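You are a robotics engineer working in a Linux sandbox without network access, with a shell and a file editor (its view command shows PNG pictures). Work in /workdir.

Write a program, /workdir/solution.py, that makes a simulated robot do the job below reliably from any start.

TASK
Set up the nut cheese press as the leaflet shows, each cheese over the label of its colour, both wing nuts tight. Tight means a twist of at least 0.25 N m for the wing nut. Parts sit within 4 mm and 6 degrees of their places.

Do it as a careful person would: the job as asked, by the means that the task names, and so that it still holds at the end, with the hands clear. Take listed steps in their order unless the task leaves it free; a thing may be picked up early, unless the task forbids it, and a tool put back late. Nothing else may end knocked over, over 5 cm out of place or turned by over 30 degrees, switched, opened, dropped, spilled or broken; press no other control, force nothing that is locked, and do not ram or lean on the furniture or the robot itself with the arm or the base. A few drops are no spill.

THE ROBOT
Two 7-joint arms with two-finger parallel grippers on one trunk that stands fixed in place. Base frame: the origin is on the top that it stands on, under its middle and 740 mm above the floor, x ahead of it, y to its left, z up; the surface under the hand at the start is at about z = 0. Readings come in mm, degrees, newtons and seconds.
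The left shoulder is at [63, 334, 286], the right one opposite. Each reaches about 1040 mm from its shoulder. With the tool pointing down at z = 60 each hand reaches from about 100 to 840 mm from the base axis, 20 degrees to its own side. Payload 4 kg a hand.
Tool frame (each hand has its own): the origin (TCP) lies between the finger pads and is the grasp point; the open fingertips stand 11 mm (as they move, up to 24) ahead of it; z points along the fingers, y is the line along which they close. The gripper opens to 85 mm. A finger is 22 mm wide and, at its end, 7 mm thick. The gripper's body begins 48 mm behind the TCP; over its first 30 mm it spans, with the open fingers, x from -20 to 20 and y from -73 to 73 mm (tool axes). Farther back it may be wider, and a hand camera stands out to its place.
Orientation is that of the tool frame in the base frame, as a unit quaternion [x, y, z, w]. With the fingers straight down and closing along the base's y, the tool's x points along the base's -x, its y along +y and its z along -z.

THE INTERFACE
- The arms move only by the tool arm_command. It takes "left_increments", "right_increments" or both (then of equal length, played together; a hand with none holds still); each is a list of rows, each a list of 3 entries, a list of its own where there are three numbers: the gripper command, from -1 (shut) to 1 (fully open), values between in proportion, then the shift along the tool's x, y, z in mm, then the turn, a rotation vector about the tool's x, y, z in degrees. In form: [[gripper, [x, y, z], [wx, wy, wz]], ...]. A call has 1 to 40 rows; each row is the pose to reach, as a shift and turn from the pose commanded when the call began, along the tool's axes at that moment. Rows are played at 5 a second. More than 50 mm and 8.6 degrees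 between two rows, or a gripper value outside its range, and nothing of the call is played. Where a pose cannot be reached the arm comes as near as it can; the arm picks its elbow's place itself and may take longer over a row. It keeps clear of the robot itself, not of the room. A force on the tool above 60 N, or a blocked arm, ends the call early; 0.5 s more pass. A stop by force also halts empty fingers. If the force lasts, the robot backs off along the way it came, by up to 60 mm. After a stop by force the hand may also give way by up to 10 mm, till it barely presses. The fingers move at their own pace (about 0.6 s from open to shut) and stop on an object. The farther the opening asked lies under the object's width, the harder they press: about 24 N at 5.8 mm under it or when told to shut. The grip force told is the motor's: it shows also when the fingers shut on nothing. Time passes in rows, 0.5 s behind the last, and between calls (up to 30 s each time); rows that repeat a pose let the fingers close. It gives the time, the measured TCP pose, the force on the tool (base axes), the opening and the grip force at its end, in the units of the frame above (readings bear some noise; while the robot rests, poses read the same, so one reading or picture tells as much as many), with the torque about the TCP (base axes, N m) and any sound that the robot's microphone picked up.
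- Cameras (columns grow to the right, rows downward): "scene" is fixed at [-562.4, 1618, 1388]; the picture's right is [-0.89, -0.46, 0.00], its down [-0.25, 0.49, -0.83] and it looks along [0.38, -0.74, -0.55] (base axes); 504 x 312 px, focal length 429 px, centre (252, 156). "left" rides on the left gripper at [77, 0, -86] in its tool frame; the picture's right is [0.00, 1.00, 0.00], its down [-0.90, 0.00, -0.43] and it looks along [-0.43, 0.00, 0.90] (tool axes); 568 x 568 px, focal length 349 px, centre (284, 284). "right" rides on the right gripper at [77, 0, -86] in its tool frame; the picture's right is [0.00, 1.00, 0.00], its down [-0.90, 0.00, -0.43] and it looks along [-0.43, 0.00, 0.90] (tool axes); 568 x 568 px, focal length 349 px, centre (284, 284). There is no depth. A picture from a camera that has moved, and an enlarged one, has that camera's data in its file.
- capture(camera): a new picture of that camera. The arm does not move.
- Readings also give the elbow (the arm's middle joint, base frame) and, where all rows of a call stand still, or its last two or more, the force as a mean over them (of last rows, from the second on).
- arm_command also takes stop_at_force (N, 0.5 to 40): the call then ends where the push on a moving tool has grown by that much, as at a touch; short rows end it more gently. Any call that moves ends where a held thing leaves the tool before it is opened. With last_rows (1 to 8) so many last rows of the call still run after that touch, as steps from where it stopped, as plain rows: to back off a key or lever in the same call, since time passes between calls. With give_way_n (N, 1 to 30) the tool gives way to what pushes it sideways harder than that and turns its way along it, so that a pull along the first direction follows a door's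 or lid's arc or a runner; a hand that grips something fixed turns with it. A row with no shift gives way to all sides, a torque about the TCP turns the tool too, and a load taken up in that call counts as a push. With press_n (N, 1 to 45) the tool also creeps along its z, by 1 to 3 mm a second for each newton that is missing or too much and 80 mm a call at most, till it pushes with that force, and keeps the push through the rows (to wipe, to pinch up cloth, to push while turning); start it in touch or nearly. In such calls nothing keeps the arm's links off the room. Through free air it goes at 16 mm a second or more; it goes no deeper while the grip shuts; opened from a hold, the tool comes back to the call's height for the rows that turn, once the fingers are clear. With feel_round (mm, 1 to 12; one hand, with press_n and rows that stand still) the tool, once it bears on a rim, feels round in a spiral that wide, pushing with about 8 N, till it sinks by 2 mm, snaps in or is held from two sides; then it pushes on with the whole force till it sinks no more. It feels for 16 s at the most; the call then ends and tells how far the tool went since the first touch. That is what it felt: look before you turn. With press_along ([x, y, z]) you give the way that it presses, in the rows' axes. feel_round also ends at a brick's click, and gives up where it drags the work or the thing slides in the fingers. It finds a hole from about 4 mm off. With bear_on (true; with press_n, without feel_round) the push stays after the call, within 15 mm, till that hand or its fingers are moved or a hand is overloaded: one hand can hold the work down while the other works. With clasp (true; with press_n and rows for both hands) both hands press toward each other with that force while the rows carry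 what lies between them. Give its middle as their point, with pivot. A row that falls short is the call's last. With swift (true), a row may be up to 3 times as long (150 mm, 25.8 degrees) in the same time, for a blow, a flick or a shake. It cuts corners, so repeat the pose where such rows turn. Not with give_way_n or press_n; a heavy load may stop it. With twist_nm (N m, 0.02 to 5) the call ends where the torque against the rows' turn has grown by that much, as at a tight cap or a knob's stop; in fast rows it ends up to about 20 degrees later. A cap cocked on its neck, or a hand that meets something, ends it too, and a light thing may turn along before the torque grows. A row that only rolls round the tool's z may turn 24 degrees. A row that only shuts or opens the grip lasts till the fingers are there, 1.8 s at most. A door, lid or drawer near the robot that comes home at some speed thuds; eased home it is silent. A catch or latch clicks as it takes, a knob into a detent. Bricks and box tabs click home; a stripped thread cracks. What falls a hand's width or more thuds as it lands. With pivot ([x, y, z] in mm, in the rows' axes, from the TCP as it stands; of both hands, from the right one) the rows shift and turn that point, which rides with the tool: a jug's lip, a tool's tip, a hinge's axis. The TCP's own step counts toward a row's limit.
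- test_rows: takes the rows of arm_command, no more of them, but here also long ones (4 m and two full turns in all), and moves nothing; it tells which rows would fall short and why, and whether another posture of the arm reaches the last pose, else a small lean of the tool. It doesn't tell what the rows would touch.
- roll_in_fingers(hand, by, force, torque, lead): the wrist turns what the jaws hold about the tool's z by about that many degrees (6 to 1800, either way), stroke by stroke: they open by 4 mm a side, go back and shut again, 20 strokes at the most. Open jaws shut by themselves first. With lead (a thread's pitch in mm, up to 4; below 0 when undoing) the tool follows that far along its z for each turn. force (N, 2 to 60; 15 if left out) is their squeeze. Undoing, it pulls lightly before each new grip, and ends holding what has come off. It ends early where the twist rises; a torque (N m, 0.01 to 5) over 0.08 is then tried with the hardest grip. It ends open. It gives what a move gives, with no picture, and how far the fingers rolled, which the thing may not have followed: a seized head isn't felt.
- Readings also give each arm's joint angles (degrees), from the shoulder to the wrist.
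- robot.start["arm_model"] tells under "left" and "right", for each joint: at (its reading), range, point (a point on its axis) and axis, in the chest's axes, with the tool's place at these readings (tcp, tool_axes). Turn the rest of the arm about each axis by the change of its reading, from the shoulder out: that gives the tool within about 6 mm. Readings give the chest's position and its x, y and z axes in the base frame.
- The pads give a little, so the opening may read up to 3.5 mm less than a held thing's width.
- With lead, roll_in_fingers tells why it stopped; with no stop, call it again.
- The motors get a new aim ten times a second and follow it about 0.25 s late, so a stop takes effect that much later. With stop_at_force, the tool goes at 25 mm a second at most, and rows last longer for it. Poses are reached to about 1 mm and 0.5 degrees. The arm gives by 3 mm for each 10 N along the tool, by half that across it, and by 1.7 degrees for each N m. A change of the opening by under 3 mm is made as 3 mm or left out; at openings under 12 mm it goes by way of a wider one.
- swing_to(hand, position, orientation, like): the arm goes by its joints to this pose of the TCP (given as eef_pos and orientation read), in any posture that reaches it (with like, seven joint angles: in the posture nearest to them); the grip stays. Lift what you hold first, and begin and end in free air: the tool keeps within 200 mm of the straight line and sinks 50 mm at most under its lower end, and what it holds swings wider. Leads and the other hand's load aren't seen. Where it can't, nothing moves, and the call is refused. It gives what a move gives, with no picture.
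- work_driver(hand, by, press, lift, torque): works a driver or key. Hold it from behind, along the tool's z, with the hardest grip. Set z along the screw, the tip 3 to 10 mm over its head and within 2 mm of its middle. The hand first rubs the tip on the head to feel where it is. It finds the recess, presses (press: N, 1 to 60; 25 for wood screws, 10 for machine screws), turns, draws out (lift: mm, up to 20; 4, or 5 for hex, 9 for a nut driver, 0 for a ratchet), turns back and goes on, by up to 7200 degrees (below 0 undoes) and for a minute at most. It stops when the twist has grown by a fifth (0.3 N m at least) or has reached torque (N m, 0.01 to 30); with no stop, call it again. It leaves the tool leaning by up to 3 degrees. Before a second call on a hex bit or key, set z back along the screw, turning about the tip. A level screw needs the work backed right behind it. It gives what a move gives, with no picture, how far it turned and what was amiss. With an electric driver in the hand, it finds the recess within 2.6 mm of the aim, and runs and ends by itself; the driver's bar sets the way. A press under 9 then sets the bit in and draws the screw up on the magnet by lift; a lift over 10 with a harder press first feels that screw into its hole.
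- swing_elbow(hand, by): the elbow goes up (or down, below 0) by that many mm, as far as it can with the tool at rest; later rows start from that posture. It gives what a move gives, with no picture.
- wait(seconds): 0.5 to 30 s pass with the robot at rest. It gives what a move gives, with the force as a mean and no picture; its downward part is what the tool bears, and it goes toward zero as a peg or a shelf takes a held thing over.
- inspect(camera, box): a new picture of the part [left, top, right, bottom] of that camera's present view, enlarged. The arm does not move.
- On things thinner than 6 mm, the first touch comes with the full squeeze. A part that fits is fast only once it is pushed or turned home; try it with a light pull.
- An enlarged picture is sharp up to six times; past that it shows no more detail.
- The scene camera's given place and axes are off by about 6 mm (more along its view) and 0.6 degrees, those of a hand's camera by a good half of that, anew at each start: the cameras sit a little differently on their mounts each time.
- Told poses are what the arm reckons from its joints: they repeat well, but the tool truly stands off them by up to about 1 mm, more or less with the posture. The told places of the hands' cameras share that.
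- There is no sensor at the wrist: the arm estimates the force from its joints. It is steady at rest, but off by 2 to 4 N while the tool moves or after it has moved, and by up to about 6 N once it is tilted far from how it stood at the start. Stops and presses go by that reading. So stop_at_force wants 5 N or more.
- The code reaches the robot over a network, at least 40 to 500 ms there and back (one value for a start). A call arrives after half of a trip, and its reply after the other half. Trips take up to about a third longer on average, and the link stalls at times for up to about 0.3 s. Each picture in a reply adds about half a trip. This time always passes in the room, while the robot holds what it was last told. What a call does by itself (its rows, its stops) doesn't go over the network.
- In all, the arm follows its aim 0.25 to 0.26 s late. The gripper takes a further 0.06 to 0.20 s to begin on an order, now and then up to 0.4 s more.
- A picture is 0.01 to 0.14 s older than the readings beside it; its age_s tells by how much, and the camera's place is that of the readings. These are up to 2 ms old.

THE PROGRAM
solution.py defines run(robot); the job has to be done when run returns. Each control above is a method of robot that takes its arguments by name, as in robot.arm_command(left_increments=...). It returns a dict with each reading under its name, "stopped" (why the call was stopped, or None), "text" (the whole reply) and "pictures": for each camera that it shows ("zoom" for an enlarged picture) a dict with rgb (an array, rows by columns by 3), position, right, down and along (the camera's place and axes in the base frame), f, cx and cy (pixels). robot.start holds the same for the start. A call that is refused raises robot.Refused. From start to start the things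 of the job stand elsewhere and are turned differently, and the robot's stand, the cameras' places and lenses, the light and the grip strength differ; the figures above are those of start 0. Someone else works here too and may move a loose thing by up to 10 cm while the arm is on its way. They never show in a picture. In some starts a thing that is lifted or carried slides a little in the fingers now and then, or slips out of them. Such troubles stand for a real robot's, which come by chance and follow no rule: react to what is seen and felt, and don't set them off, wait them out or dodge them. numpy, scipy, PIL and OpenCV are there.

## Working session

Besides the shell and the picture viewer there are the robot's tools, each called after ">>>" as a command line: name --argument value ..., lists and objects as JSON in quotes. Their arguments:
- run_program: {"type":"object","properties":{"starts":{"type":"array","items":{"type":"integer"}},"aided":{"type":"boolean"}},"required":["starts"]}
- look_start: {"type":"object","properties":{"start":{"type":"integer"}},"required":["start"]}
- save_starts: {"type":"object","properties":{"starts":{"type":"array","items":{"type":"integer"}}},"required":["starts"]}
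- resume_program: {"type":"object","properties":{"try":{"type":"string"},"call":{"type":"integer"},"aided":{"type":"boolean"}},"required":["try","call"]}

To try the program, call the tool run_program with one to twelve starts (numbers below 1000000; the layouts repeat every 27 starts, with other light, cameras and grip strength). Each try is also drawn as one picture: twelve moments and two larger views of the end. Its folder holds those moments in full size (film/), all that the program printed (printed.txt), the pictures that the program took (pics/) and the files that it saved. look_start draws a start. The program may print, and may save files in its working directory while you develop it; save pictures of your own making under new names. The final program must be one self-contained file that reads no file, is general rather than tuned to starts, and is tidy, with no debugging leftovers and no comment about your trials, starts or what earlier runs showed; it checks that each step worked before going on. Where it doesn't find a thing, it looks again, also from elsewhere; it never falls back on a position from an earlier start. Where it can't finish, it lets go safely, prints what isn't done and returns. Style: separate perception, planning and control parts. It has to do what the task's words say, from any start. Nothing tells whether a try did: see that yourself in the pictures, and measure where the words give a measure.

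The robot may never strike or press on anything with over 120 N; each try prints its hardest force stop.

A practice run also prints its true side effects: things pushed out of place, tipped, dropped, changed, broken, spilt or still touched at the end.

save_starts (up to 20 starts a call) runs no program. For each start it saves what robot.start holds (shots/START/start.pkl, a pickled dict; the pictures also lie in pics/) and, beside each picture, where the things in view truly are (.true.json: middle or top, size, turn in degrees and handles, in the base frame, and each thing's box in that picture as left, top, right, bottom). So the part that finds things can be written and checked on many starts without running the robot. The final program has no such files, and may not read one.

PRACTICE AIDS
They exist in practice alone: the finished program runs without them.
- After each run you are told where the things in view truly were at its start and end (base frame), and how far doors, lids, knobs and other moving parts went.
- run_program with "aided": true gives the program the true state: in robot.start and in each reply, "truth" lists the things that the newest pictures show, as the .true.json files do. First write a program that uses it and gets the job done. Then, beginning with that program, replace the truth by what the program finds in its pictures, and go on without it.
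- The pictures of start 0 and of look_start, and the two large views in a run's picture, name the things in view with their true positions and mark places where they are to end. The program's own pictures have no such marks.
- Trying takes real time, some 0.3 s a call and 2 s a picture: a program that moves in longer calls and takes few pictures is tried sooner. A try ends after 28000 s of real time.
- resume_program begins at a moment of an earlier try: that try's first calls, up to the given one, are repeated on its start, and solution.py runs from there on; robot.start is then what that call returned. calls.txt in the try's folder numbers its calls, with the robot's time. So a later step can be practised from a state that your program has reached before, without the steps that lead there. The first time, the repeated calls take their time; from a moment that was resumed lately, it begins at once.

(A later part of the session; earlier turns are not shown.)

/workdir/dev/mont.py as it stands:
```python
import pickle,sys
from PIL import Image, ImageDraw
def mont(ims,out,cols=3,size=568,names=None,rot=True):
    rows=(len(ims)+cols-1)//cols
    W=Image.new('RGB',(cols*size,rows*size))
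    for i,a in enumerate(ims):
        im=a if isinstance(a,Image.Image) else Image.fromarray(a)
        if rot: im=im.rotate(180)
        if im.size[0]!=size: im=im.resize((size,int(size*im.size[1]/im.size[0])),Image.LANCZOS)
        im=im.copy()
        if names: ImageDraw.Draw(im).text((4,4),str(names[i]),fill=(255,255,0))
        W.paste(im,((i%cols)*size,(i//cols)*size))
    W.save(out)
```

```bash
cd /workdir; cat dev/src/1_geometry.py dev/src/2_shapes.py
```

```text
"""Set up the nut cheese press.

The parts go on in the leaflet's order: drip pan, drain plates, moulds, cheeses (each over its label),
plungers, bar, springs and wing nuts.  The program has five sections:

  shapes      the geometry of the parts and of the hand
  perception  finds the parts by fitting their edges to the hand cameras' pictures
  planning    chooses grasps and paths on a height map of what has been found
  control     moves the arms, with guarded approaches
  job         the steps of the leaflet, each checked before the next begins

Lengths are in mm, angles in degrees, poses are 4 x 4 matrices in the base frame.
"""
import collections
import contextlib
import functools
import itertools

import cv2
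import numpy as np
from scipy.linalg import block_diag
from scipy.optimize import linear_sum_assignment
from scipy.spatial.transform import Rotation

UP = np.array([0.0, 0.0, 1.0])


def rigid(position=(0, 0, 0), turn=(0, 0, 0)):
    """The pose with this position and rotation vector."""
    pose = np.eye(4)
    pose[:3, :3] = cv2.Rodrigues(np.radians(np.asarray(turn, float)))[0]
    pose[:3, 3] = position
    return pose


def inverse(pose):
    return np.linalg.inv(pose)


def apply(pose, points):
    return np.asarray(points, float) @ pose[:3, :3].T + pose[:3, 3]


def turn_of(pose):
    return Rotation.from_matrix(pose[:3, :3]).as_rotvec(degrees=True)


def shifted(pose, by):
    return rigid(by) @ pose


def nudged(pose, by, turn, about=(0, 0, 0)):
    """The pose shifted, and turned in the base frame about one of its own points."""
    pivot = apply(pose, about)
    return rigid(pivot + by, turn) @ rigid(-pivot) @ pose


def bearing(vector):
    return np.degrees(np.arctan2(vector[1], vector[0]))


def wrapped(angle, period=360):
    return (angle + period / 2) % period - period / 2


def lean_of(pose):
    """The angle between the pose's z axis and the vertical."""
    return np.degrees(np.arccos(np.clip(pose[2, 2], -1, 1)))


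def unit(vectors):
    return vectors / (np.linalg.norm(vectors, axis=-1, keepdims=True) + 1e-12)


def grid(*axes):
    return np.stack(np.meshgrid(*axes, indexing='ij'), -1).reshape(-1, len(axes))


def spread(reach, step):
    """Evenly spaced values from -reach to reach, zero among them."""
    count = int(np.ceil(reach / step - 1e-9))
    return np.linspace(-reach, reach, 2 * count + 1)


# ======================================================================================== shapes

class Solid:
    """A profile of (radius, height) corners swept round a rectangular core; with no core it is round.

    `edges` picks the corners that show as edges in a picture, `walls` the upright sides that show
    as outlines of a round solid.
    """
    CELL = 0.25

    def __init__(self, profile, edges=(), walls=(), core=(0, 0), at=(0, 0, 0), turn=(0, 0, 0)):
        self.profile = np.array(profile, float)
        self.edges, self.walls, self.core = edges, walls, np.array(core, float)
        self.pose = rigid(at, turn)
        self.to_local = inverse(self.pose)
        self.low = self.profile.min(0) - 1
        cells = np.round((self.profile - self.low) / self.CELL).astype(np.int32)
        section = np.zeros(cells.max(0)[::-1] + 5, np.uint8)
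        cv2.fillPoly(section, [cells], 1)
        section[:, :5] = section[:, 4:5] * (self.profile[:, 0].min() == 0)
        self.section = cv2.erode(section, np.ones((3, 3), np.uint8)) > 0

    def contains(self, points):
        local = apply(self.to_local, points)
        beyond = np.maximum(np.abs(local[:, :2]) - self.core, 0)
        rows, columns = self.section.shape
        column = np.clip((np.hypot(*beyond.T) - self.low[0]) / self.CELL + 0.5, 0, columns - 1)
        row = np.clip((local[:, 2] - self.low[1]) / self.CELL + 0.5, 0, rows - 1)
        return self.section[row.astype(int), column.astype(int)]

    def loop(self, radius, height, step):
        """Points and tangents of the closed line through one corner of the profile."""
        points, tangents = [], []
        arcs = int(np.ceil(radius * np.pi / 2 / step))
        for quarter, signs in enumerate([(1, 1), (-1, 1), (-1, -1), (1, -1)]):
            corner = self.core * signs
            for angle in (quarter + (np.arange(arcs) + 0.5) / max(arcs, 1)) * np.pi / 2:
                points.append(corner + radius * np.array([np.cos(angle), np.sin(angle)]))
                tangents.append((-np.sin(angle), np.cos(angle)))
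            out = np.array([(0, 1), (-1, 0), (0, -1), (1, 0)][quarter])
            along, length = np.array([-out[1], out[0]]), 2 * self.core[quarter % 2]
            count = int(np.ceil(length / step))
            for k in range(count):
                points.append(corner + radius * out + along * length * (k + 0.5) / count)
                tangents.append(along)
        if not points:
            return np.zeros((0, 3)), np.zeros((0, 3))
        points = np.column_stack([points, np.full(len(points), height)])
        return apply(self.pose, points), np.array(tangents) @ self.pose[:3, :2].T

    def creases(self):
        for radius, height in self.profile[list(self.edges)]:
            yield self.loop(radius, height, np.clip(0.14 * (radius + self.core.max()), 1.2, 5))

    def outlines(self, eye):
        """Points and tangents of the lines where the round walls turn away from the eye."""
        x, y, _ = apply(self.to_local, eye)
        for wall in self.walls:
            (radius, bottom), (_, top) = self.profile[wall:wall + 2]
            if np.hypot(x, y) < 1.5 * radius:
                continue
            count = int(np.clip(abs(top - bottom) / 2.5, 2, 20))
            heights = bottom + (top - bottom) * (np.arange(count) + 0.5) / count
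            for side in (-1, 1):
                angle = np.arctan2(y, x) + side * np.arccos(radius / np.hypot(x, y))
                line = grid([radius * np.cos(angle)], [radius * np.sin(angle)], heights)
                yield apply(self.pose, line), np.tile(self.pose[:3, 2], (count, 1))

    def skin(self, step):
        """Points all over the surface."""
        points = []
        for a, b in zip(self.profile, np.roll(self.profile, -1, 0)):
            for corner in np.linspace(a, b, int(np.linalg.norm(b - a) / step) + 2)[:-1]:
                points.append(self.loop(*corner, step)[0])
        if self.profile[:, 0].min() == 0:
            heights = self.profile[self.profile[:, 0] == 0, 1]
            points.append(apply(self.pose, grid(*(spread(half, step) for half in self.core), heights)))
        return np.vstack(points)


def block(x, y, z, edges=(), rounding=0.5, turn=(0, 0, 0)):
    """A box over three (from, to) ranges, turned about its middle."""
    middle, half = np.mean([x, y, z], 1), np.abs(np.diff([x, y, z])[:, 0]) / 2
    profile = [(0, -half[2]), (rounding, -half[2]), (rounding, half[2]), (0, half[2])]
    return Solid(profile, edges, core=half[:2] - rounding, at=middle, turn=turn)


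def line(radius, height, core=(0, 0), at=(0, 0, 0)):
    """An edge with no substance of its own, such as the rim of a hole."""
    return Solid([(radius, height)], edges=[0], core=core, at=at)


class Shape:
    """Solids in one frame, with its origin in the middle of the underside.

    `paint` are points that show its colour, `symmetry` is the turn after which it looks the same (0 if it is
    round), and `falls` are the rolls in which it can lie when it has tipped over.
    """

    def __init__(self, solids, colour=None, paint=None, symmetry=0, falls=()):
        self.solids, self.colour, self.paint, self.symmetry = solids, colour, paint, symmetry
        self.skin = np.vstack([solid.skin(4.0) for solid in solids])
        self.low, self.high = self.skin.min(0) - 0.5, self.skin.max(0) + 0.5
        self.height = self.skin[:, 2].max()
        self.middle = np.array([0, 0, self.height / 2])
        self.radius = np.hypot(*self.skin[:, :2].T).max()
        self.creases = [crease for solid in solids for crease in solid.creases()]
        rolled = [rigid(turn=(roll, 0, 0)) @ rigid(-self.middle) for roll in (0, *falls)]
        self.rests = [shifted(pose, -apply(pose, self.skin)[:, 2].min() * UP) for pose in rolled]

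    def fine_skin(self):
        return np.vstack([solid.skin(1.4) for solid in self.solids])

    def contains(self, points):
        inside = np.all((points > self.low) & (points < self.high), axis=1)
        near = points[inside]
        inside[inside] = np.any([solid.contains(near) for solid in self.solids], axis=0)
        return inside

    def edges(self, eye):
        lines = self.creases + [outline for solid in self.solids for outline in solid.outlines(eye)]
        return np.vstack([points for points, _ in lines]), np.vstack([tangents for _, tangents in lines])


def ring(radius, height, count=12):
    angles = np.arange(count) * 2 * np.pi / count
    return np.column_stack([radius * np.cos(angles), radius * np.sin(angles), np.full(count, height)])


SLOTS = (-65.5, 0.0, 65.5)      # along the pan: its three rings, and the slab's three labels
RODS = (-116.0, 116.0)          # along the slab
ROD_TOP, BAR_SEAT = 155.5, 101.3
TRAY_FLOOR = 4.0

TRAY = Shape(
    [Solid([(0, 0), (12, 0), (12, 13), (5, 13), (5, TRAY_FLOOR), (0, TRAY_FLOOR)], edges=[2], core=(137, 127.5))],
    'grey', grid(spread(120, 40), spread(120, 40), [TRAY_FLOOR]), symmetry=180)
RAILS = Shape([block((84, 136), (y - 4, y + 4), (TRAY_FLOOR, 16)) for y in (-60, 60)])    # on the bar's tray
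SLAB = Shape(
    [Solid([(0, 0), (10, 0), (10, 23.2), (4, 23.2), (4, 19), (0, 19)], edges=[1, 2], core=(120, 42)),
     line(0.5, 22, core=(104.5, 39.5)), line(0.5, 19.1, core=(102.5, 37.5))]
    + [Solid([(0, 19), (7, 19), (7, 26.5), (4, 26.5), (4, 154), (3, ROD_TOP), (0, ROD_TOP)],
             edges=[2, 5], walls=[3], at=(x, 0, 0)) for x in RODS],
    'grey', grid(spread(90, 30), spread(30, 30), [19]), symmetry=180)
ROD = Shape(
    [Solid([(0, 120), (4, 120), (4, 154), (3, ROD_TOP), (0, ROD_TOP)], edges=[2, 3], walls=[1])],
    'grey', ring(1.5, ROD_TOP))
PAN = Shape(
    [Solid([(0, 0), (6, 0), (7.7, 17.1), (5.4, 17.1), (4, 4), (0, 4)], edges=[2, 3], core=(95, 30))]
    + [Solid([(27.3, 4), (30.3, 4), (30.3, 7.6), (27.3, 7.6)], edges=[2, 3], at=(x, 0, 0)) for x in SLOTS],
    'grey', grid(spread(80, 20), spread(20, 20), [4]), symmetry=180)
PLATE = Shape(
    [Solid([(0, 0), (27, 0), (27, 8), (22.3, 8), (22.3, 12), (20.7, 14), (0, 14)], edges=[1, 2, 3, 4, 5])],
    'blue', np.vstack([ring(19, 14), ring(25, 8), ring(21, 0)]), falls=[180])
MOULD = Shape(
    [Solid([(23, 0), (27, 0), (27, 47.5), (23, 47.5)], edges=[1, 2, 3], walls=[1])],
    'grey', ring(25, 47.5), falls=[90])
CHEESE = Shape(
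    [Solid([(0, 0), (19.6, 0), (22.1, 2.8), (22.1, 21.3), (19.6, 24), (0, 24)], edges=[2, 3, 4], walls=[2])],
    'cheese', np.vstack([ring(8, 24), ring(16, 24), ring(12, 0)]), falls=[90])
PLUNGER = Shape(
    [Solid([(0, 0), (21.5, 0), (22.5, 1.2), (22.5, 12.2), (11, 13), (11, 38.2), (10.2, 39.6), (0, 39.6)],
           edges=[2, 3, 4, 6], walls=[2, 4])],
    'wood', np.vstack([ring(6, 40), ring(18, 13), ring(12, 0)]), falls=[90, 113])
BAR = Shape(
    [Solid([(0, 0), (3, 0), (3, 15.4), (0, 15.4)], edges=[1, 2], core=(126, 13))]
    + [line(4.7, 15.7, at=(x, 0, 0)) for x in RODS],
    'wood', grid(spread(105, 15), spread(10, 10), [16]), symmetry=180)
SPRING = Shape(
    [Solid([(4.9, 1), (8, 1), (8, 28.4), (4.9, 28.4)], edges=[1, 2, 3], walls=[1])],
    'red', ring(6.5, 28.4), falls=[90])
NUT = Shape(
    [Solid([(4.4, 0), (8.8, 0), (8.8, 11.3), (4.4, 11.3)], edges=[1, 2, 3])]
    + [block((7 * side, 21 * side), (-2, 2), (10.5, 17.5), edges=[1, 2], turn=(0, -48 * side, 0))
       for side in (-1, 1)],
    'grey', ring(6.6, 11.3), symmetry=180, falls=[90])


def fingertip(opening):
    """How far the fingertips stand ahead of the TCP: they swing forward as they close."""
    return np.sqrt(57.15 ** 2 - (opening / 2 - 5) ** 2) - 32.1


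@functools.lru_cache(maxsize=None)
def hand_shape(opening):
    """The gripper with its wrist and camera, in the tool frame."""
    half, tip = opening / 2, fingertip(opening)
    solids = [block((-20, 20), (-42, 42), (-90, -55), rounding=5),
              Solid([(0, -260), (46, -260), (46, -140), (38, -135), (38, -78), (0, -78)]),
              block((30, 62), (-13, 13), (-135, -105)), block((62, 100), (-14, 14), (-120, -80)),
              block((-58, -32), (-20, 20), (-125, -85)), block((40, 85), (-45, 45), (-175, -140))]
    for side in (-1, 1):
        def limb(width, inner, outer, back, front):
            return block((-width / 2, width / 2), (side * inner, side * outer), (back, front))

        def link(width, thickness, a, b):
            (y, z), (dy, dz) = np.add(a, b) / 2, np.subtract(b, a)
            length = np.hypot(dy, dz) / 2 + thickness / 3
            return block((-width / 2, width / 2), (side * y - thickness / 2, side * y + thickness / 2),
                         (z - length, z + length), turn=(-side * bearing((dz, dy)), 0, 0))

        solids += [limb(22, half, half + 7.5, tip - 38, tip), limb(15, half + 6, half + 13, tip - 40, tip - 7),
                   limb(27, half + 3, half + 30, tip - 56, tip - 39),
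                   link(39, 13, (13, -77), (half + 8, tip - 45)),
                   link(27, 13, (half + 25, tip - 51), (55 + half / 6, 2 * tip - 109))]
    return Shape(solids)
```

```bash
cd /workdir; cat dev/src/3_perception.py
```

```text
# ==================================================================================== perception

class Thing:
    """A shape at a pose.  `fit` tells how well pictures bore it out, `shown` how much of its edges they showed
    (summed over the pictures) and `tint` in what colour."""

    def __init__(self, name, shape, pose):
        self.name, self.shape, self.pose = name, shape, pose
        self.fit, self.shown, self.tint = 0.0, 0.0, None

    @property
    def middle(self):
        return apply(self.pose, self.shape.middle)

    @property
    def credit(self):
        """The fit, counted the less the less there was to see."""
        return self.fit * min(1, 0.4 + 0.6 * self.shown)

    def contains(self, points):
        return self.shape.contains(apply(inverse(self.pose), points))


def sample(image, pixels, interpolation=cv2.INTER_LINEAR):
    """The image's values at a two-dimensional array of pixel places; zero outside."""
    return cv2.remap(image, (pixels - 0.5).astype(np.float32), None, interpolation)


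class View:
    """A picture from a hand camera.  `mount` is the camera's true pose in the frame of its told pose."""

    def __init__(self, picture, tool, opening, mount):
        self.rgb = picture['rgb'].astype(np.float32)
        self.focal, self.centre = picture['f'], np.array([picture['cx'], picture['cy']])
        self.told = np.eye(4)
        axes = np.column_stack([picture['right'], picture['down'], picture['along']])
        self.told[:3, :3], self.told[:3, 3] = Rotation.from_matrix(axes).as_matrix(), picture['position']
        self.hand = Thing('hand', hand_shape(round(opening)), tool)
        self.set_mount(mount)
        smooth = cv2.GaussianBlur(self.rgb, (0, 0), 0.7)
        self.slopes = [cv2.Sobel(smooth, -1, dx, 1 - dx, scale=1 / 8) for dx in (1, 0)]
        self.grain = (1.2 + 0.012 * cv2.GaussianBlur(self.rgb.mean(2), (0, 0), 3)) ** 2

    def set_mount(self, mount):
        self.mount, self.camera = mount, self.told @ mount
        self.to_camera, self.eye = inverse(self.camera), self.camera[:3, 3]

    def to_pixels(self, local):
        return self.centre + self.focal * local[..., :2] / np.maximum(local[..., 2:], 1)

    def project(self, points):
        return self.to_pixels(apply(self.to_camera, points))

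    def normals(self, points, tangents):
        along = unit(self.project(points + 0.1 * tangents) - self.project(points))
        return np.column_stack([-along[:, 1], along[:, 0]])

    def in_frame(self, points, border=4):
        pixels = self.project(points)
        return np.all((pixels > border) & (pixels < np.array(self.rgb.shape[1::-1]) - border), axis=-1)

    def pixel_size(self, point):
        return np.linalg.norm(point - self.eye) / self.focal

    def clear(self):
        """A mask of the pixels that the hand does not cover."""
        mask = np.ones(self.rgb.shape[:2], np.float32)
        for solid in self.hand.shape.solids:
            local = apply(self.to_camera @ self.hand.pose, solid.skin(6.0))
            local = local[local[:, 2] > 20]
            if len(local) > 2:
                cv2.fillConvexPoly(mask, cv2.convexHull(self.to_pixels(local).astype(np.int32)), 0)
        return cv2.erode(mask, np.ones((9, 9), np.uint8))

    def tints(self):
        """For each pixel log(red / green) and log(green / blue), with the picture's colour cast taken out."""
        smooth = cv2.GaussianBlur(self.rgb, (0, 0), 1.0)
        tints = -np.diff(np.log(smooth + 6), axis=2)
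        plain = (self.clear > 0) & (smooth.min(2) > 30) & (smooth.max(2) < 245) & (np.abs(tints).max(2) < 0.3)
        cast = np.median(tints[plain], axis=0) if plain.any() else 0
        return (tints - cast) * (smooth.min(2, keepdims=True) < 225)

    def nearest_edges(self, pixels, normals, window):
        """Along each normal: the distance to the likeliest edge, and how clear that edge is (0 to 1)."""
        steps = spread(np.ceil(2 * window + 1), 0.5)
        places = pixels[:, None] + steps[:, None] * normals[:, None]
        gx, gy = (sample(slope, places, cv2.INTER_CUBIC) for slope in self.slopes)
        nx, ny = normals.T[..., None, None]
        across, along = ((gx * nx + gy * ny) ** 2).mean(2), ((gx * ny - gy * nx) ** 2).mean(2)
        clarity = np.maximum(across - 2 * along, 0) / (across + along + sample(self.grain, places) + 1e-3)
        strength = np.sqrt(across)
        peak = (strength >= np.roll(strength, 1, 1)) & (strength > np.roll(strength, -1, 1))
        peak[:, [0, -1]] = False
        best = np.argmax(peak * clarity * np.sqrt(strength) * np.exp(-0.5 * (steps / window) ** 2), axis=1)
        rows, best = np.arange(len(pixels)), np.clip(best, 1, len(steps) - 2)
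        before, top, after = (strength[rows, best + k] for k in (-1, 0, 1))
        fraction = np.clip(0.5 * (after - before) / np.maximum(2 * top - before - after, 1e-6), -0.5, 0.5)
        return steps[best] + 0.5 * fraction, (peak * clarity)[rows, best]


RAY_STEPS = np.concatenate([[0.9, 1.6, 2.5, 3.6], np.arange(5, 60, 2.0), np.arange(60, 260, 3.5)])


def unhidden(points, eye, things):
    """Which of the points none of the things hides from the eye."""
    free = np.ones(len(points), bool)
    distance = np.linalg.norm(eye - points, axis=1)
    steps = np.minimum(RAY_STEPS, distance[:, None] - 45)
    rays = points[:, None] + steps[..., None] * unit(eye - points)[:, None]
    low, high = rays.min((0, 1), initial=np.inf), rays.max((0, 1), initial=-np.inf)
    for thing in things:
        corners = apply(thing.pose, grid(*zip(thing.shape.low, thing.shape.high)))
        if np.all(corners.max(0) > low) and np.all(corners.min(0) < high):
            free[free] = ~thing.contains(rays[free].reshape(-1, 3)).reshape(-1, len(RAY_STEPS)).any(1)
    return free


def visible_edges(thing, view, others):
    """The points and tangents of the thing's edges that the view should show, in the thing's frame."""
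    points, tangents = thing.shape.edges(apply(inverse(thing.pose), view.eye))
    world = apply(thing.pose, points)
    seen = view.in_frame(world)
    seen[seen] = unhidden(world[seen], view.eye, [thing, view.hand, *others])
    return points[seen], tangents[seen]


def edge_gaps(thing, view, points, tangents, window):
    """For each edge point: its gap to the picture's edge, that edge's clarity, and how the gap answers
    to a shift and turn of the thing and to a shift and turn of the camera."""
    world = apply(thing.pose, points)
    pixels, normals = view.project(world), view.normals(world, tangents @ thing.pose[:3, :3].T)
    gap, clarity = view.nearest_edges(pixels, normals, window)
    shift = np.column_stack([((view.project(world + 0.1 * axis) - pixels) * normals).sum(1) / 0.1
                             for axis in np.eye(3)])
    axes = view.camera[:3, :3]
    of_thing = np.hstack([shift, np.radians(np.cross(world - thing.middle, shift))])
    of_camera = -np.hstack([shift @ axes, np.radians(np.cross(world - view.eye, shift)) @ axes])
    return gap, clarity, of_thing, of_camera


TINTS = {'grey': [(0, 0)], 'blue': [(-0.36, -0.35)], 'wood': [(0.24, 0.35)], 'red': [(0.8, 0.05)],
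         'cheese': [(-0.13, 0.47), (0.01, 0.13), (0.45, 0.6)]}


def likeness(tints, colour):
    """How near the tints lie to the named colour, from 0 to 1."""
    return np.max([np.exp(-0.5 * ((tints - tint) ** 2).sum(-1) / (0.13 + 0.15 * np.hypot(*tint)) ** 2)
                   for tint in TINTS[colour]], axis=0)


def tints_at(points, views, things):
    """The tints that the views show at those of the points that the things leave in sight."""
    tints = [np.zeros((0, 2))]
    for view in views:
        seen = points[view.in_frame(points) & unhidden(points, view.eye, [view.hand, *things])]
        if len(seen):
            tints.append(sample(view.tints, view.project(seen)[None])[0])
    return np.vstack(tints)


def leeway(shift=0.0, turn=0.0, axes=np.eye(3)):
    """How far a pose may be off: shifts along three axes and turns about them, as a matrix."""
    return block_diag(axes * shift, axes * turn)


def refine(things, views, others, freedom, windows, mount_freedom=leeway()):
    """Move the things, within their freedom, till their edges lie on those in the pictures; set their fits.

    Edges are sought within each of the `windows` (pixels) in turn.  With `mount_freedom` the camera's
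    seat on the hand is corrected too.
    """
    scale = block_diag(*[freedom] * len(things), mount_freedom)
    poses, mounts = [thing.pose for thing in things], [view.mount for view in views]
    sights = [(k, view, *visible_edges(thing, view, [other for other in (*things, *others) if other is not thing]))
              for k, thing in enumerate(things) for view in views]
    sights = [sight for sight in sights if len(sight[2]) > 8]
    for thing in things:
        thing.fit = 0.0
    if not sights:
        return
    owner = np.concatenate([np.full(len(points), k) for k, _, points, _ in sights])
    share = np.concatenate([np.full(len(points), min(1, 60 / len(points))) for _, _, points, _ in sights])
    state = np.zeros(len(scale))
    for window in windows:
        found = [edge_gaps(things[k], view, points, tangents, window) for k, view, points, tangents in sights]
        gap, clarity, of_thing, of_camera = map(np.concatenate, zip(*found))
        slope = np.hstack([of_thing * (owner == k)[:, None] for k in range(len(things))] + [of_camera]) @ scale
        step = np.zeros(len(scale))
        for _ in range(4):
            weight = share * clarity / (1 + ((gap - slope @ step) / (0.6 * window)) ** 2)
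            normal = slope.T @ (slope * weight[:, None]) + np.eye(len(scale))
            step = np.linalg.solve(normal, slope.T @ (weight * gap) - state)
        state += step
        *moves, seat = (scale @ state).reshape(-1, 2, 3)
        for thing, pose, move in zip(things, poses, moves):
            thing.pose = nudged(pose, *move, thing.shape.middle)
        for view, mount in zip(views, mounts):
            view.set_mount(mount @ rigid(*seat))
    agreement = clarity * np.exp(-0.5 * ((gap - slope @ step) / 1.2) ** 2)
    for k in np.unique(owner):
        thing = things[k]
        tints = tints_at(apply(thing.pose, thing.shape.paint), views, [*things, *others])
        thing.fit = float(agreement[owner == k].mean())
        thing.shown = np.sum(owner == k) / len(thing.shape.edges(1000 * UP)[0])
        if len(tints):
            thing.fit *= min(1, 0.3 + 1.4 * likeness(tints, thing.shape.colour).mean())
            thing.tint = np.median(tints, axis=0)


GOOD_FIT = 0.42


def fitted(thing, views, others, freedom, guesses=None):
    """A copy of the thing, refined from its pose and, unless that fits well, from other guesses.

    A guess is a shift and a turn; left out, they are the steps to the bounds of the freedom.
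    """
    if guesses is None:
        guesses = [sign * step for step in freedom.T if step.any() for sign in (1, -1)]
    window = max(3, 2 / min(view.pixel_size(thing.middle) for view in views))
    best = None
    for step in [np.zeros(6), *guesses]:
        trial = Thing(thing.name, thing.shape, nudged(thing.pose, *np.reshape(step, (2, 3)), thing.shape.middle))
        refine([trial], views, others, freedom, np.geomspace(window, 1.5, 4))
        refine([trial], views, others, freedom / 3, (1.2, 1))
        if best is None or trial.fit > best.fit + 0.02:
            best = trial
        if best.fit > 0.7 and thing.shape is not BAR:
            break
    return best


def as_held(part, view, others):
    """The part as the picture shows it between the fingers, where it may have slid down, swung or rolled."""
    axes, pad = view.hand.pose[:3, :3], apply(view.hand.pose, 19 * UP)
    for rolls, loose in (([0], 0), ([7, -7, 14, -14], 1)):
        guesses = [(*apply(rigid(pad, turn), part.middle - pad - slide * UP) - part.middle, *turn)
                   for turn in grid(rolls, (0, 7, -7, 14, -14), [0]) @ axes.T for slide in (0, 3.5, 7, 10.5, 14)]
        freedom = leeway((0.8, 0.15 + loose, 1.5), (2 * loose, 1, 3 * (part.shape is NUT)), axes)
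        seen = fitted(part, [view], others, freedom, guesses)
        if seen.fit > GOOD_FIT:
            break
    return seen
```

```bash
cd /workdir; cat dev/src/4_search.py; cat dev/harness.py; cat dev/build.py
```

```text
def overhead(views, xs, ys, height, colour):
    """The views laid on a level plane and summed up, as four maps: the two parts of the edge normal
    at twice its angle, the likeness to the colour, and how many views show the spot."""
    plane = grid(xs, ys, [height]).reshape(len(xs), len(ys), 3)
    maps = np.zeros((4, len(xs), len(ys)), np.float32)
    for view in views:
        pixels = view.project(plane)
        blur = max(0.6, 0.5 * (xs[1] - xs[0]) * view.focal / (view.eye[2] - height))
        rgb = sample(cv2.GaussianBlur(view.rgb, (0, 0), blur), pixels)
        gx, gy = (cv2.Sobel(rgb, -1, 1 - dy, dy, scale=1 / 8) for dy in (1, 0))
        xx, xy, yy = (np.einsum('ijk,ijk->ij', a, b) / 3 for a, b in ((gx, gx), (gx, gy), (gy, gy)))
        norm = xx + yy + (2 + 0.025 * rgb[..., 1]) ** 2
        shown = cv2.erode(sample(view.clear, pixels), np.ones((3, 3), np.uint8))
        maps += shown * np.array([(xx - yy) / norm, 2 * xy / norm, likeness(sample(view.tints, pixels), colour),
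                                  np.ones_like(norm)])
    return maps


def thinned(points, count):
    return points[np.unique(np.linspace(0, len(points) - 1, count).astype(int))]


def search(shape, views, area, rests, count):
    """The likeliest poses of the shape over the area, a pair of corners; it lies in one of the `rests`."""
    cell = np.clip(shape.radius / 20, 1.25, 4)
    rim = int(np.linalg.norm(shape.skin, axis=1).max() / cell) + 2
    xs, ys = (np.arange(low - rim * cell, high + rim * cell, cell) for low, high in np.transpose(area))
    maps = functools.lru_cache(None)(lambda level: overhead(views, xs, ys, level * 2 * cell, shape.colour))

    def maps_at(point):
        i, j = rim + np.round(point[:2] / cell).astype(int)
        return maps(round(point[2] / 2 / cell))[:, i:i + len(xs) - 2 * rim, j:j + len(ys) - 2 * rim]

    def score(pose, edges):
        flat = unit(edges[:, 3:] @ pose[:2, :3].T)
        weights = 1 / ((flat @ flat.T) ** 2).sum(1)     # so that each direction counts the same
        match, cover = 0, 0.4 * float(weights.sum())
        for point, (x, y), weight in zip(apply(pose, edges[:, :3]), flat.tolist(), weights.tolist()):
            cos, sin, _, shown = maps_at(point)
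            match, cover = match + weight * (y * y - x * x) * cos - weight * 2 * x * y * sin, cover + weight * shown
        alike, shown = sum(maps_at(point)[2:] for point in apply(pose, thinned(shape.paint, 10)))
        return match / cover * (0.15 + alike / (shown + 2))

    poses, best, which = [], 0, 0
    for rest in rests:
        above = rest[:3, 3] + 1000 * UP
        points, tangents = shape.edges(apply(inverse(rest), above))
        seen = unhidden(apply(rest, points), above, [Thing('', shape, rest)]) & (np.abs(tangents @ rest[2, :3]) < 0.9)
        edges = thinned(np.hstack([points, tangents])[seen], 48)
        period = shape.symmetry if abs(rest[2, 2]) > 0.9 else 360
        for yaw in np.arange(0, period or 1, np.degrees(1.5 * cell / shape.radius)):
            poses.append(rigid(turn=yaw * UP) @ rest)
            scores = score(poses[-1], edges)
            best, which = np.maximum(best, scores), np.where(scores > best, len(poses) - 1, which)
    found = []
    for _ in range(count):
        i, j = np.unravel_index(np.argmax(best), best.shape)
        if best[i, j] > 0.08:
            found.append(shifted(poses[which[i, j]], (xs[rim + i], ys[rim + j], 0)))
        cv2.circle(best, (int(j), int(i)), int(14 / cell), 0, -1)
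    return found


def freedom_of(thing):
    """How far a thing that was seen before may be off, as it rests on its support."""
    shows_turn = thing.shape.symmetry or 20 < lean_of(thing.pose) < 160
    turn = 25 if thing.shape is NUT else 250 / thing.shape.radius
    return leeway((2.5, 2.5, 0), (0, 0, turn if shows_turn else 0))


def settled(guess, views, others, freedom):
    """The guess fitted again and again, as long as its fit grows."""
    best = fitted(guess, views, others, freedom)
    for _ in range(2):
        if 0.25 < best.fit < 0.6:
            best = max(best, fitted(best, views, others, freedom), key=lambda thing: thing.fit)
    return best


def overlap(thing, other):
    """Whether the two would take up the same room."""
    first, second = sorted((thing, other), key=lambda t: t.shape.radius)
    local = apply(inverse(second.pose) @ first.pose, first.shape.skin[::5])
    inside = np.all((local > second.shape.low + 3) & (local < second.shape.high - 3), axis=1)
    if second.shape is SLAB:
        inside &= local[:, 2] < 16
    elif not second.shape.symmetry:
        inside &= np.hypot(*local[:, :2].T) < second.shape.radius - 3
    return inside.mean() > 0.1


def calibrate(views, shapes, area):
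    """The camera's true seat on the hand, from views of a tray with three things of each of the shapes."""
    things = [Thing('', shape, pose)
              for shape in shapes for pose in search(shape, views, area, [rigid(TRAY_FLOOR * UP)], 3)]
    refine(things, views, [], leeway((3, 3, 0)), (7, 5, 4, 3, 2, 1.5), leeway((1.5, 1.5, 4), 0.3))
    things = [thing for thing in things if thing.fit > 0.3]
    refine(things, views, [], leeway((1, 1, 0)), (2, 1.5, 1, 1), leeway((0.7, 0.7, 2), 0.15))
    log('mount', views[0].mount[:3, 3], turn_of(views[0].mount), [round(t.fit, 2) for t in things])  #DEV
    return views[0].mount


def read_labels(slab, views, others):
    """The tints of the three labels on the slab's side, in the order of SLOTS; None if they don't show."""
    for side in (-1, 1):
        patches = [apply(slab.pose, grid(slot + np.array([-19, -17, 17, 19]), [52 * side], (9, 12, 15)))
                   for slot in SLOTS]
        tints = [tints_at(patch, views, [slab, *others]) for patch in patches]
        if min(map(len, tints)) >= 6:
            tints = np.array([np.median(tint, axis=0) for tint in tints])
            if np.ptp(tints, axis=0).max() > 0.25:
                return tints
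    return None


def matched(cheeses, labels):
    """The cheeses in the order of the labels that are nearest to their tints."""
    _, order = linear_sum_assignment([[((label - cheese.tint) ** 2).sum() for cheese in cheeses] for label in labels])
    return [cheeses[k] for k in order]


class Terrain:
    """A map of the heights of the things on the counter and of what stands behind and beside them."""
    CELL, CORNER, SIZE = 1.5, np.array([0.0, -780.0]), (540, 1000)

    def __init__(self, things):
        x, y = np.indices(self.SIZE) * self.CELL + self.CORNER[:, None, None]
        leaflet = np.clip((x - 528) * np.tan(np.radians(60)), 0, 280) * ((y > -262) & (y < 200))
        jars = 150 * (np.hypot(x - 665, np.maximum(y + 490, 0)) < 63)
        kitchen_roll, cloth, wall = 240 * (np.hypot(x - 660, y - 370) < 70), 40 * (y < -565), 300 * (x > 720)
        self.heights = np.max([leaflet, jars, kitchen_roll, cloth, wall], axis=0).astype(np.float32)
        for thing in things:
            points = apply(thing.pose, thing.shape.fine_skin)
            np.maximum.at(self.heights, self.cells(points), points[:, 2])
        self.widened = {}

    def cells(self, points):
        return tuple(np.clip((points[:, :2] - self.CORNER) / self.CELL + 0.5, 0, np.array(self.SIZE) - 1).astype(int).T)

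    def rise(self, points, margin):
        """How far the points would have to rise to clear all that stands within `margin` of them."""
        if margin not in self.widened:
            size = 2 * round(margin / self.CELL) + 1
            self.widened[margin] = cv2.dilate(self.heights, cv2.getStructuringElement(cv2.MORPH_ELLIPSE, (size, size)))
        return (self.widened[margin][self.cells(points)] - points[:, 2]).max()


ROOM = Terrain([])


def on_counter(thing):
    """Whether the thing is on the free counter; the leaflet behind it bears drawings of all the parts."""
    return ROOM.rise(np.array([thing.middle * (1, 1, 0)]), 0) < 12


class Scene:
    """What is known of the things on the counter.  `press` lists the slab and the parts that sit on it."""

    def __init__(self):
        self.fixtures, self.things, self.press = [], [], []

    def all(self, shape):
        return [thing for thing in self.things if thing.shape is shape]

    def besides(self, *things):
        return [other for other in self.things if other not in things]

    def terrain(self, *without):
        return Terrain(self.fixtures + self.besides(*without))

    def floor_at(self, point):
        on_tray = any(thing.shape is TRAY and thing.contains([[*point[:2], 2]])[0] for thing in self.fixtures)
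        return TRAY_FLOOR if on_tray else 0.0

    def add_tray(self, views, area, with_rails):
        for pose in search(TRAY, views, area, [np.eye(4)], 1):
            tray = Thing('tray', TRAY, pose)
            tray = settled(tray, views, [], freedom_of(tray))
            log('tray', tray.fit, tray.pose[:3, 3], bearing(tray.pose[:3, 0]))  #DEV
            self.fixtures.append(tray)
            if with_rails:
                facing_away = rigid(tray.pose[:3, 3], wrapped(bearing(tray.pose[:3, 0]), 180) * UP)
                self.fixtures.append(Thing('rails', RAILS, facing_away))

    def find(self, name, shape, count, views, area, others):
        """Up to `count` things of the shape that stand upright in the area, clear of the others."""
        heights = (4, 12, 20) if shape is BAR else (0,) if shape is SLAB else (TRAY_FLOOR,)
        found = []
        for pose in search(shape, views, area, [rigid(height * UP) for height in heights], count + 6):
            guess = Thing(name, shape, pose)
            if sum(thing.credit > 0.58 for thing in found) == count:
                break
            if not on_counter(guess) or any(overlap(guess, other) for other in others):
                continue
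            if shape is BAR:
                trial = settled(guess, views, others, leeway((4, 4, 4), (18, 4, 2), pose[:3, :3]))
            else:
                pose[2, 3] = self.floor_at(pose[:3, 3])
                trial = settled(guess, views, others, freedom_of(guess))
            log('find', name, trial.fit, trial.pose[:3, 3], turn_of(trial.pose), trial.shown)  #DEV
            rivals = [thing for thing in found if overlap(trial, thing)]
            if trial.credit > max([GOOD_FIT] + [rival.credit for rival in rivals]):
                found = [thing for thing in found if thing not in rivals] + [trial]
        return sorted(found, key=lambda thing: -thing.credit)[:count]

    def find_fallen(self, name, shape, views, area, others):
        """A list of the one thing of the shape, if any, that lies in the area: upright, askew or tipped over,
        on the counter or on other things."""
        terrain = Terrain(self.fixtures + others)
        twins = [other for other in others if other.shape is shape]
        tops = {round(apply(part.pose, part.shape.height * UP)[2]) for part in self.press[1:]}
        found = []
        for levels, rest in itertools.product(([2], [12, 23, 32, *tops]), shape.rests):
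            for pose in search(shape, views, area, [shifted(rest, level * UP) for level in levels], 6):
                guess = Thing(name, shape, pose)
                if not on_counter(guess) or any(overlap(guess, twin) for twin in twins):
                    continue
                askew = settled(guess, views, others, leeway(3, 9))
                level = Thing(name, shape, shifted(pose, terrain.rise(apply(pose, shape.skin), 0) * UP))
                level = fitted(level, views, others, freedom_of(level))
                supported = -5 < terrain.rise(apply(askew.pose, shape.skin), 0) < 12 or askew.credit > 0.6
                log('fallen', name, levels[0], askew.credit, askew.middle, lean_of(askew.pose), supported, 'level', level.credit, level.middle)  #DEV
                trial = askew if supported and askew.credit > level.credit + 0.04 else level
                if trial.credit > GOOD_FIT and not any(overlap(trial, twin) for twin in twins):
                    found.append(trial)
            if any(thing.credit > 0.65 for thing in found):
                break
        return sorted(found, key=lambda thing: thing.credit)[-1:]

    def discover(self, name, shape, count, views, area, thorough):
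        """Add things of the shape till there are `count`; tell whether there are."""
        if len(self.all(shape)) < count:
            self.things += self.find(name, shape, count - len(self.all(shape)), views, area, self.things)
        for _ in range(thorough * (count - len(self.all(shape)))):
            self.things += self.find_fallen(name, shape, views, area, self.things)
        return len(self.all(shape)) == count

    def move(self, thing, pose):
        """Set a thing's pose; the press moves as a whole, but does not turn with a nut."""
        motion = rigid((pose - thing.pose)[:3, 3]) if thing.shape is NUT else pose @ inverse(thing.pose)
        for other in self.press * (thing in self.press):
            other.pose = motion @ other.pose
        thing.pose = pose

    def follow(self, thing, views, trust=0):
        """Correct the pose of a thing that is about where it was, unless it seems off by less than `trust`;
        tell whether it is there."""
        seen = fitted(thing, views, self.besides(thing), freedom_of(thing))
        log('follow', thing.name, seen.fit, seen.pose[:3, 3], seen.pose[:3, 3] - thing.pose[:3, 3], truth_gap(seen), bearing(seen.pose[:3, 0]))  #DEV
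        if seen.fit > GOOD_FIT and np.linalg.norm(seen.middle - thing.middle) >= trust:
            self.move(thing, seen.pose)
        return seen.fit > GOOD_FIT

    def rod_offset(self, place, view):
        """How far the view shows the end of the rod at this place along the slab to be off; None if it doesn't."""
        slab = self.press[0]
        rod = Thing('rod', ROD, slab.pose @ rigid((place, 0, 0)))
        seen = fitted(rod, [view], self.besides(slab), leeway((1.5, 1.5, 0)))
        log('rod', seen.fit, (seen.pose - rod.pose)[:3, 3], seen.pose[:3, 3])  #DEV
        return (seen.pose - rod.pose)[:3, 3] if seen.fit > 0.35 else None

    def strays(self, view):
        """The things that the view should show plainly, but doesn't."""
        strays = []
        for thing in self.besides(*self.press[1:]):
            others, ghost = self.besides(thing), Thing(thing.name, thing.shape, thing.pose)
            shown, whole = len(visible_edges(thing, view, others)[0]), len(thing.shape.edges(1000 * UP)[0])
            if shown > 0.4 * whole and thing.shape.radius > 20 * view.pixel_size(thing.middle):
                refine([ghost], [view], others, freedom_of(thing), (4, 2.5, 1.5, 1))
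                if ghost.fit < 0.3 and fitted(thing, [view], others, freedom_of(thing)).fit < 0.3:
                    strays.append(thing)
                    log('stray', thing.name, ghost.fit, shown / whole, truth_gap(thing))  #DEV
        return strays

    def seek(self, thing, views, area):
        """Find a thing anew in the area; tell whether it is there."""
        if thing in self.press:
            found = self.find(thing.name, thing.shape, 1, views, area, self.besides(*self.press))
        else:
            found = self.find_fallen(thing.name, thing.shape, views, area, self.besides(thing))
        for seen in found:
            log('sought', thing.name, seen.fit, seen.middle, lean_of(seen.pose), truth_gap(seen))  #DEV
            turned_round = thing.shape.symmetry and seen.pose[:3, 0] @ thing.pose[:3, 0] < 0
            self.move(thing, seen.pose @ rigid(turn=180 * bool(turned_round) * UP))
        return bool(found)

    def sits(self, part, pose, views):
        """Whether the views show the part at this pose."""
        seen = fitted(Thing(part.name, part.shape, pose), views, self.besides(part), leeway(1.5, (1.5, 1.5, 1)))
        off = (seen.pose - pose)[:3, 3]
        log('check', part.name, seen.fit, off, lean_of(seen.pose), truth_gap(seen))  #DEV
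        return seen.fit > GOOD_FIT and np.hypot(*off[:2]) < 3.5 and abs(off[2]) < 2.8 and lean_of(seen.pose) < 5


# ---------------------------------------------------------------- development harness
import pickle, time, traceback
np.set_printoptions(precision=2, suppress=True, linewidth=250)
_LOG = []; _CALLS = []; _T0 = time.time()
def _fmt(a):
    if isinstance(a, float): return '%.2f' % a
    if isinstance(a, (tuple, list)): return '(' + ' '.join(map(_fmt, a)) + ')'
    return str(a).replace('\n', '')
def log(*a):
    _LOG.append('#%d ' % len(_CALLS) + ' '.join(map(_fmt, a)))
    if ECHO: print(_LOG[-1])
ECHO = False
def log_move(arm, reply, n, guards):
    s = arm.side; p = np.array(reply[s + '_eef_pos'])
    pose = rigid(p, Rotation.from_quat(reply[s + '_orientation']).as_rotvec(degrees=True))
    log('   %s t=%.1f n=%d' % (s[0], reply['time_s'], n), stance_of(pose, s).round(1), 'e', p - arm.aim[:3, 3], turn_of(pose @ inverse(arm.aim)).round(1),
        'w', reply[s + '_grip_width'], reply[s + '_gripper_force'], 'F', np.array(reply[s + '_force']), 'Tz', reply[s + '_ft_torque'][2],
        'sw %.0f q7 %.0f' % (swivel_of(np.array(reply[s + '_elbow']), pose, s), reply[s + '_joint angles'][6]), ' '.join(guards),
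        *[l for l in reply['text'].split('\n') if l and not l.startswith(('time', 'left', 'right', 'chest', 'truth'))])
_TRUTH = []
def truth_gap(thing):
    key = {'cheese': 'nut cheese', 'drip pan': 'pan'}.get(thing.name, thing.name)
    items = [t for t in _TRUTH if key in t['name']]
    if not items: return ''
    t = min(items, key=lambda t: np.linalg.norm(thing.middle - t['centre']))
    return '| err %s tilt %s' % ((thing.middle - t['centre']).round(1), t['tilt'])
_STATES = {}; _JOB = []
_job_init = Job.__init__
def _init(self, robot):
    _job_init(self, robot); _JOB[:] = [self]
Job.__init__ = _init
def _snapshot():
    job = _JOB[0]; sc = job.scene; names = {id(v): k for k, v in globals().items() if isinstance(v, Shape)}
    pack = lambda t: (t.name, names[id(t.shape)], t.pose.copy(), t.fit, t.tint)
    return dict(things=[pack(t) for t in sc.things], fixtures=[pack(t) for t in sc.fixtures], press=[sc.things.index(t) for t in sc.press], labels=job.labels,
                arms={a.side: dict(mount=a.mount, aim=a.aim, pose=a.pose, opening=a.opening, width=a.width, hold=a.hold, grip=a.grip and tuple(a.grip), load=sc.things.index(a.load) if a.load else None) for a in (job.left, job.right)})
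class _Recorder:
    def __init__(self, robot): self.robot, self.start, self.Refused = robot, robot.start, robot.Refused
    def __getattr__(self, name):
        def call(**kw):
            try: r = getattr(self.robot, name)(**kw)
            except self.Refused as e:
                _CALLS.append((name, kw, {'refused': str(e)})); raise
            if name == 'capture': _TRUTH[:] = r.get('truth') or []; _STATES[len(_CALLS) + 1] = _snapshot()
            keep = dict(r); keep['pictures'] = {k: {**v, 'rgb': cv2.imencode('.png', np.ascontiguousarray(v['rgb']))[1]} for k, v in (r.get('pictures') or {}).items()}
            _CALLS.append((name, kw, keep)); return r
        return call
_run = run
def run(robot):
    try: _run(_Recorder(robot))
    except Exception:
        log(traceback.format_exc()); print(traceback.format_exc()[-600:])
    log('real %.0f s' % (time.time() - _T0))
    open('log.txt', 'w').write('\n'.join(_LOG) + '\n')
    pickle.dump(({k: v for k, v in robot.start.items() if k != 'pictures'}, _CALLS), open('calls.pkl', 'wb'))
    pickle.dump(_STATES, open('states.pkl', 'wb'))
import glob,sys
src=''.join(open(f).read() for f in sorted(glob.glob('/workdir/dev/src/[0-9]*.py')))
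dev=src+open('/workdir/dev/harness.py').read()
open('/workdir/dev/press.py','w').write(dev)
final=''.join(l for l in src.splitlines(True) if not l.rstrip().endswith('#DEV'))
open('/workdir/dev/final.py','w').write(final)
if len(sys.argv)>1 and sys.argv[0].endswith('build.py'):
    open('/workdir/solution.py','w').write(final if sys.argv[1]=='final' else dev+''.join(open(f).read() for f in sys.argv[2:]))
```

```bash
cd /workdir; cat dev/tools.py; cat dev/ed.py; timeout 500 python /tmp/t11.py 3 2>&1 | grep -v '^#0    ' | tail -60
```

```text
import glob, pickle, sys, numpy as np, cv2, os
from scipy.spatial.transform import Rotation as Rot
sys.path.insert(0,'/workdir/dev')
import build
from press import *
import press
from mont import mont
np.set_printoptions(precision=2,suppress=True,linewidth=200)
def toolpose(rep,side):
    T=np.eye(4); T[:3,:3]=Rot.from_quat(rep[side+'_orientation']).as_matrix(); T[:3,3]=rep[side+'_eef_pos']; return T
def side_of(pic,rep): return min(('left','right'),key=lambda s:np.linalg.norm(np.array(rep[s+'_eef_pos'])-pic['position']))
def load(path,mounts=None):
    out={}
    for n,pic,rep in pickle.load(open(path,'rb')):
        s=side_of(pic,rep); v=View(pic,toolpose(rep,s),rep[s+'_grip_width'],mounts[s] if mounts else np.eye(4)); v.side=s; v.rep=rep; out[n]=v
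    return out
def draw(view,things,others=(),scale=2,crop=None,hand=False,size=None):
    im=view.rgb.astype(np.uint8); o=np.zeros(2)
    if crop is not None:
        u=view.project(np.asarray(crop[0],float)); h=int(crop[1]/view.pixel_size(crop[0])*view.focal/view.focal); o=np.round(u-h); 
        im=cv2.getRectSubPix(im,(2*h,2*h),tuple((o+h-.5).tolist())); scale=(size or 600)/(2*h)
    im=cv2.resize(im,None,fx=scale,fy=scale,interpolation=cv2.INTER_CUBIC)
    for t in things:
        P,_=visible_edges(t,view,[x for x in list(things)+list(others) if x is not t])
        for u in (view.project(apply(t.pose,P))-o)*scale-.5: cv2.circle(im,tuple(np.round(u*16).astype(int).tolist()),16,(0,255,0) if t.shape.colour!='cheese' else (255,0,255),-1,cv2.LINE_AA,4)
    if hand:
        for s in view.hand.shape.solids:
            L=apply(view.to_camera,apply(view.hand.pose,s.skin(4))); L=L[L[:,2]>20]
            if len(L)>2: cv2.polylines(im,[cv2.convexHull(((view.to_pixels(L)-o)*scale).astype(np.int32))],True,(255,255,0),1)
    return im
M15={'left':rigid([-0.51,-1.15,0.4],[0.04,-0.32,0.1]),'right':rigid([-0.52,-0.31,5.18],[-0.06,0.23,-0.11])}
KIND={'slab':SLAB,'pan':PAN,'plate':PLATE,'mould':MOULD,'nut cheese':CHEESE,'plunger':PLUNGER,'bar':BAR,'spring':SPRING}
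def true_things(truth):
    out=[]
    for t in truth:
        sh=[v for k,v in KIND.items() if k in t['name']]
        if not sh: continue
        z=t['foot_top_z'][0]
        th=Thing(t['name'],sh[0],rigid((*t['centre'][:2],z),(0,0,t['yaw']))); th.true=t; out.append(th)
    return out
MF=(1.5,1.5,4,.3,.3,.3)
import re
class Run:
    """A recorded try: views by call number."""
    def __init__(s,name):
        s.dir='/workdir/runs/'+name; s.start,s.calls=pickle.load(open(s.dir+'/calls.pkl','rb')); s.log=open(s.dir+'/log.txt').read().split('\n')
        s.mounts={}
        for side,l in zip(('left','right'),[l for l in s.log if ' mount ' in l]):
            a=re.findall(r'\[([^\]]*)\]',l); s.mounts[side]=rigid(*[np.array(x.split(),float) for x in a[:2]])
    def state(s,n):
        for k in range(n-1,-1,-1):
            if 'left_eef_pos' in s.calls[k][2]: return s.calls[k][2]
        return s.start
    def view(s,n):
        name,kw,r=s.calls[n-1]; side=kw['camera']; p=dict(r['pictures'][side]); p['rgb']=cv2.imdecode(p['rgb'],1); st=s.state(n)
        v=View(p,toolpose(st,side),st[side+'_grip_width'],s.mounts.get(side,np.eye(4))); v.side=side; v.truth=r.get('truth'); return v
    def looks(s): return [k+1 for k,c in enumerate(s.calls) if c[0]=='capture']
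def _scene(s,n):
    if not hasattr(s,'states'): s.states=pickle.load(open(s.dir+'/states.pkl','rb'))
    st=s.states[n]; sc=Scene()
    def un(p):
        t=Thing(p[0],getattr(press,p[1]),p[2].copy()); t.fit,t.tint=p[3:]; return t
    sc.things=[un(p) for p in st['things']]; sc.fixtures=[un(p) for p in st['fixtures']]; sc.press=[sc.things[k] for k in st['press']]
    sc.arms=st['arms']; sc.labels=st['labels']
    sc.load=next((sc.things[a['load']] for a in st['arms'].values() if a['load'] is not None),None)
    return sc
Run.scene=_scene
import glob
def sub(n,a,b,cnt=1):
    path=glob.glob('/workdir/dev/src/%s_*.py'%n)[0]
    s=open(path).read(); assert a in s,(path,a); open(path,'w').write(s.replace(a,b,cnt))
def cut(n,a,b,new):
    path=glob.glob('/workdir/dev/src/%s_*.py'%n)[0]
    s=open(path).read(); i=s.index(a); j=s.index(b,i) if b else len(s); open(path,'w').write(s[:i]+new+s[j:])
#0 find slab 0.76 [344.63 -21.11   0.  ] [ 0.    0.   90.06] 2.34
#0 find drain plate 0.90 [364.47 279.53   4.  ] [0. 0. 0.] 2.47
#0 find drain plate 0.85 [364.5  194.55   4.  ] [0. 0. 0.] 3.89
#0 find drain plate 0.82 [364.41 364.4    4.  ] [0. 0. 0.] 2.32
#0 find mould 0.86 [277.5  194.49   4.  ] [0. 0. 0.] 4.83
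#0 find mould 0.90 [277.42 279.56   4.  ] [0. 0. 0.] 3.31
#0 find mould 0.88 [277.36 364.58   4.  ] [0. 0. 0.] 3.16
#0 mount [-2.8   2.14 -2.79] [-0.01  0.11  0.26] (0.74 0.71 0.70 0.74 0.72 0.69)
#0 tray 0.80 [ 366.65 -335.63    0.  ] 178.18
#0 find bar 0.86 [ 483.44 -410.9    14.8 ] [  1.03  -2.81 100.64] 2.42
#0 find plunger 0.72 [ 341.69 -419.56    4.  ] [0. 0. 0.] 3.52
#0 find plunger 0.74 [ 347.33 -249.75    4.  ] [0. 0. 0.] 3.52
#0 find plunger 0.69 [ 344.47 -334.55    4.  ] [0. 0. 0.] 3.27
#0 find cheese 0.74 [ 266.72 -332.06    4.  ] [0. 0. 0.] 3.69
#0 find cheese 0.71 [ 269.47 -247.27    4.  ] [0. 0. 0.] 3.70
#0 find cheese 0.70 [ 263.99 -416.94    4.  ] [0. 0. 0.] 3.73
#0 find spring 0.77 [ 415.97 -286.64    4.  ] [0. 0. 0.] 5.31
#0 find spring 0.67 [475.32 -82.08   0.  ] [0. 0. 0.] 3.41
#0 find wing nut 0.59 [ 413.77 -354.75    4.  ] [ 0.    0.   88.57] 2.93
#0 find wing nut 0.54 [ 411.48 -428.6     4.  ] [ 0.    0.   88.22] 2.64
#0 find wing nut 0.14 [ 416.37 -338.66    4.  ] [  0.   0. 102.] 2.95
#0 labels [[-0.13  0.39] [ 0.04  0.15] [ 0.44  0.35]] ([0.46 0.6 ] [-0.13  0.45] [0.03 0.14])
survey 15.595901489257812
#0 ===== drip pan
#0 grasp drip pan 2.30 [454.2  267.39  24.06 269.89  -0.     0.  ]
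#0 held drip pan 1 [0. 0. 0.] [ 0. -0. -0.] 
Traceback (most recent call last):
  File "/tmp/t11.py", line 38, in <module>
    try: J.assemble()
         ~~~~~~~~~~^^
  File "/workdir/dev/press.py", line 1603, in assemble
    pan, = self.install_each(PAN, [Seat(slab, (0, 0, 19), 4.2)])
           ~~~~~~~~~~~~~~~~~^^^^^^^^^^^^^^^^^^^^^^^^^^^^^^^^^^^^
  File "/workdir/dev/press.py", line 1544, in install_each
    self.install(min(loose, key=lambda thing: np.linalg.norm(thing.middle - seat.pose[:3, 3])), seat)
    ~~~~~~~~~~~~^^^^^^^^^^^^^^^^^^^^^^^^^^^^^^^^^^^^^^^^^^^^^^^^^^^^^^^^^^^^^^^^^^^^^^^^^^^^^^^^^^^^^
  File "/tmp/t11.py", line 35, in inst
    R.held=GRIPS[part.shape].width; t=time.time(); r=oi(self,part,seat); print('cpu %.1f'%(time.time()-t)); return r
                                                     ~~^^^^^^^^^^^^^^^^
  File "/workdir/dev/press.py", line 1524, in install
    if (attempt and self.relocate(part, part.shape is not NUT and seat)) or self.attempt(part, seat):
                                                                            ~~~~~~~~~~~~^^^^^^^^^^^^
  File "/workdir/dev/press.py", line 1516, in attempt
    self.put(arm, seat)
    ~~~~~~~~^^^^^^^^^^^
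  File "/workdir/dev/press.py", line 1463, in put
    self.carry(arm, seat)
    ~~~~~~~~~~^^^^^^^^^^^
  File "/workdir/dev/press.py", line 1405, in carry
    self.sight(seat, part, self.look_at_load(arm))
    ~~~~~~~~~~^^^^^^^^^^^^^^^^^^^^^^^^^^^^^^^^^^^^
  File "/workdir/dev/press.py", line 1345, in sight
    elif not any(self.scene.follow(base, [view], trust=3 * (part.shape in (PAN, BAR)))
             ~~~^^^^^^^^^^^^^^^^^^^^^^^^^^^^^^^^^^^^^^^^^^^^^^^^^^^^^^^^^^^^^^^^^^^^^^
  File "/workdir/dev/press.py", line 1345, in <genexpr>
    elif not any(self.scene.follow(base, [view], trust=3 * (part.shape in (PAN, BAR)))
                 ~~~~~~~~~~~~~~~~~^^^^^^^^^^^^^^^^^^^^^^^^^^^^^^^^^^^^^^^^^^^^^^^^^^^^
TypeError: <lambda>() got an unexpected keyword argument 'trust'
```

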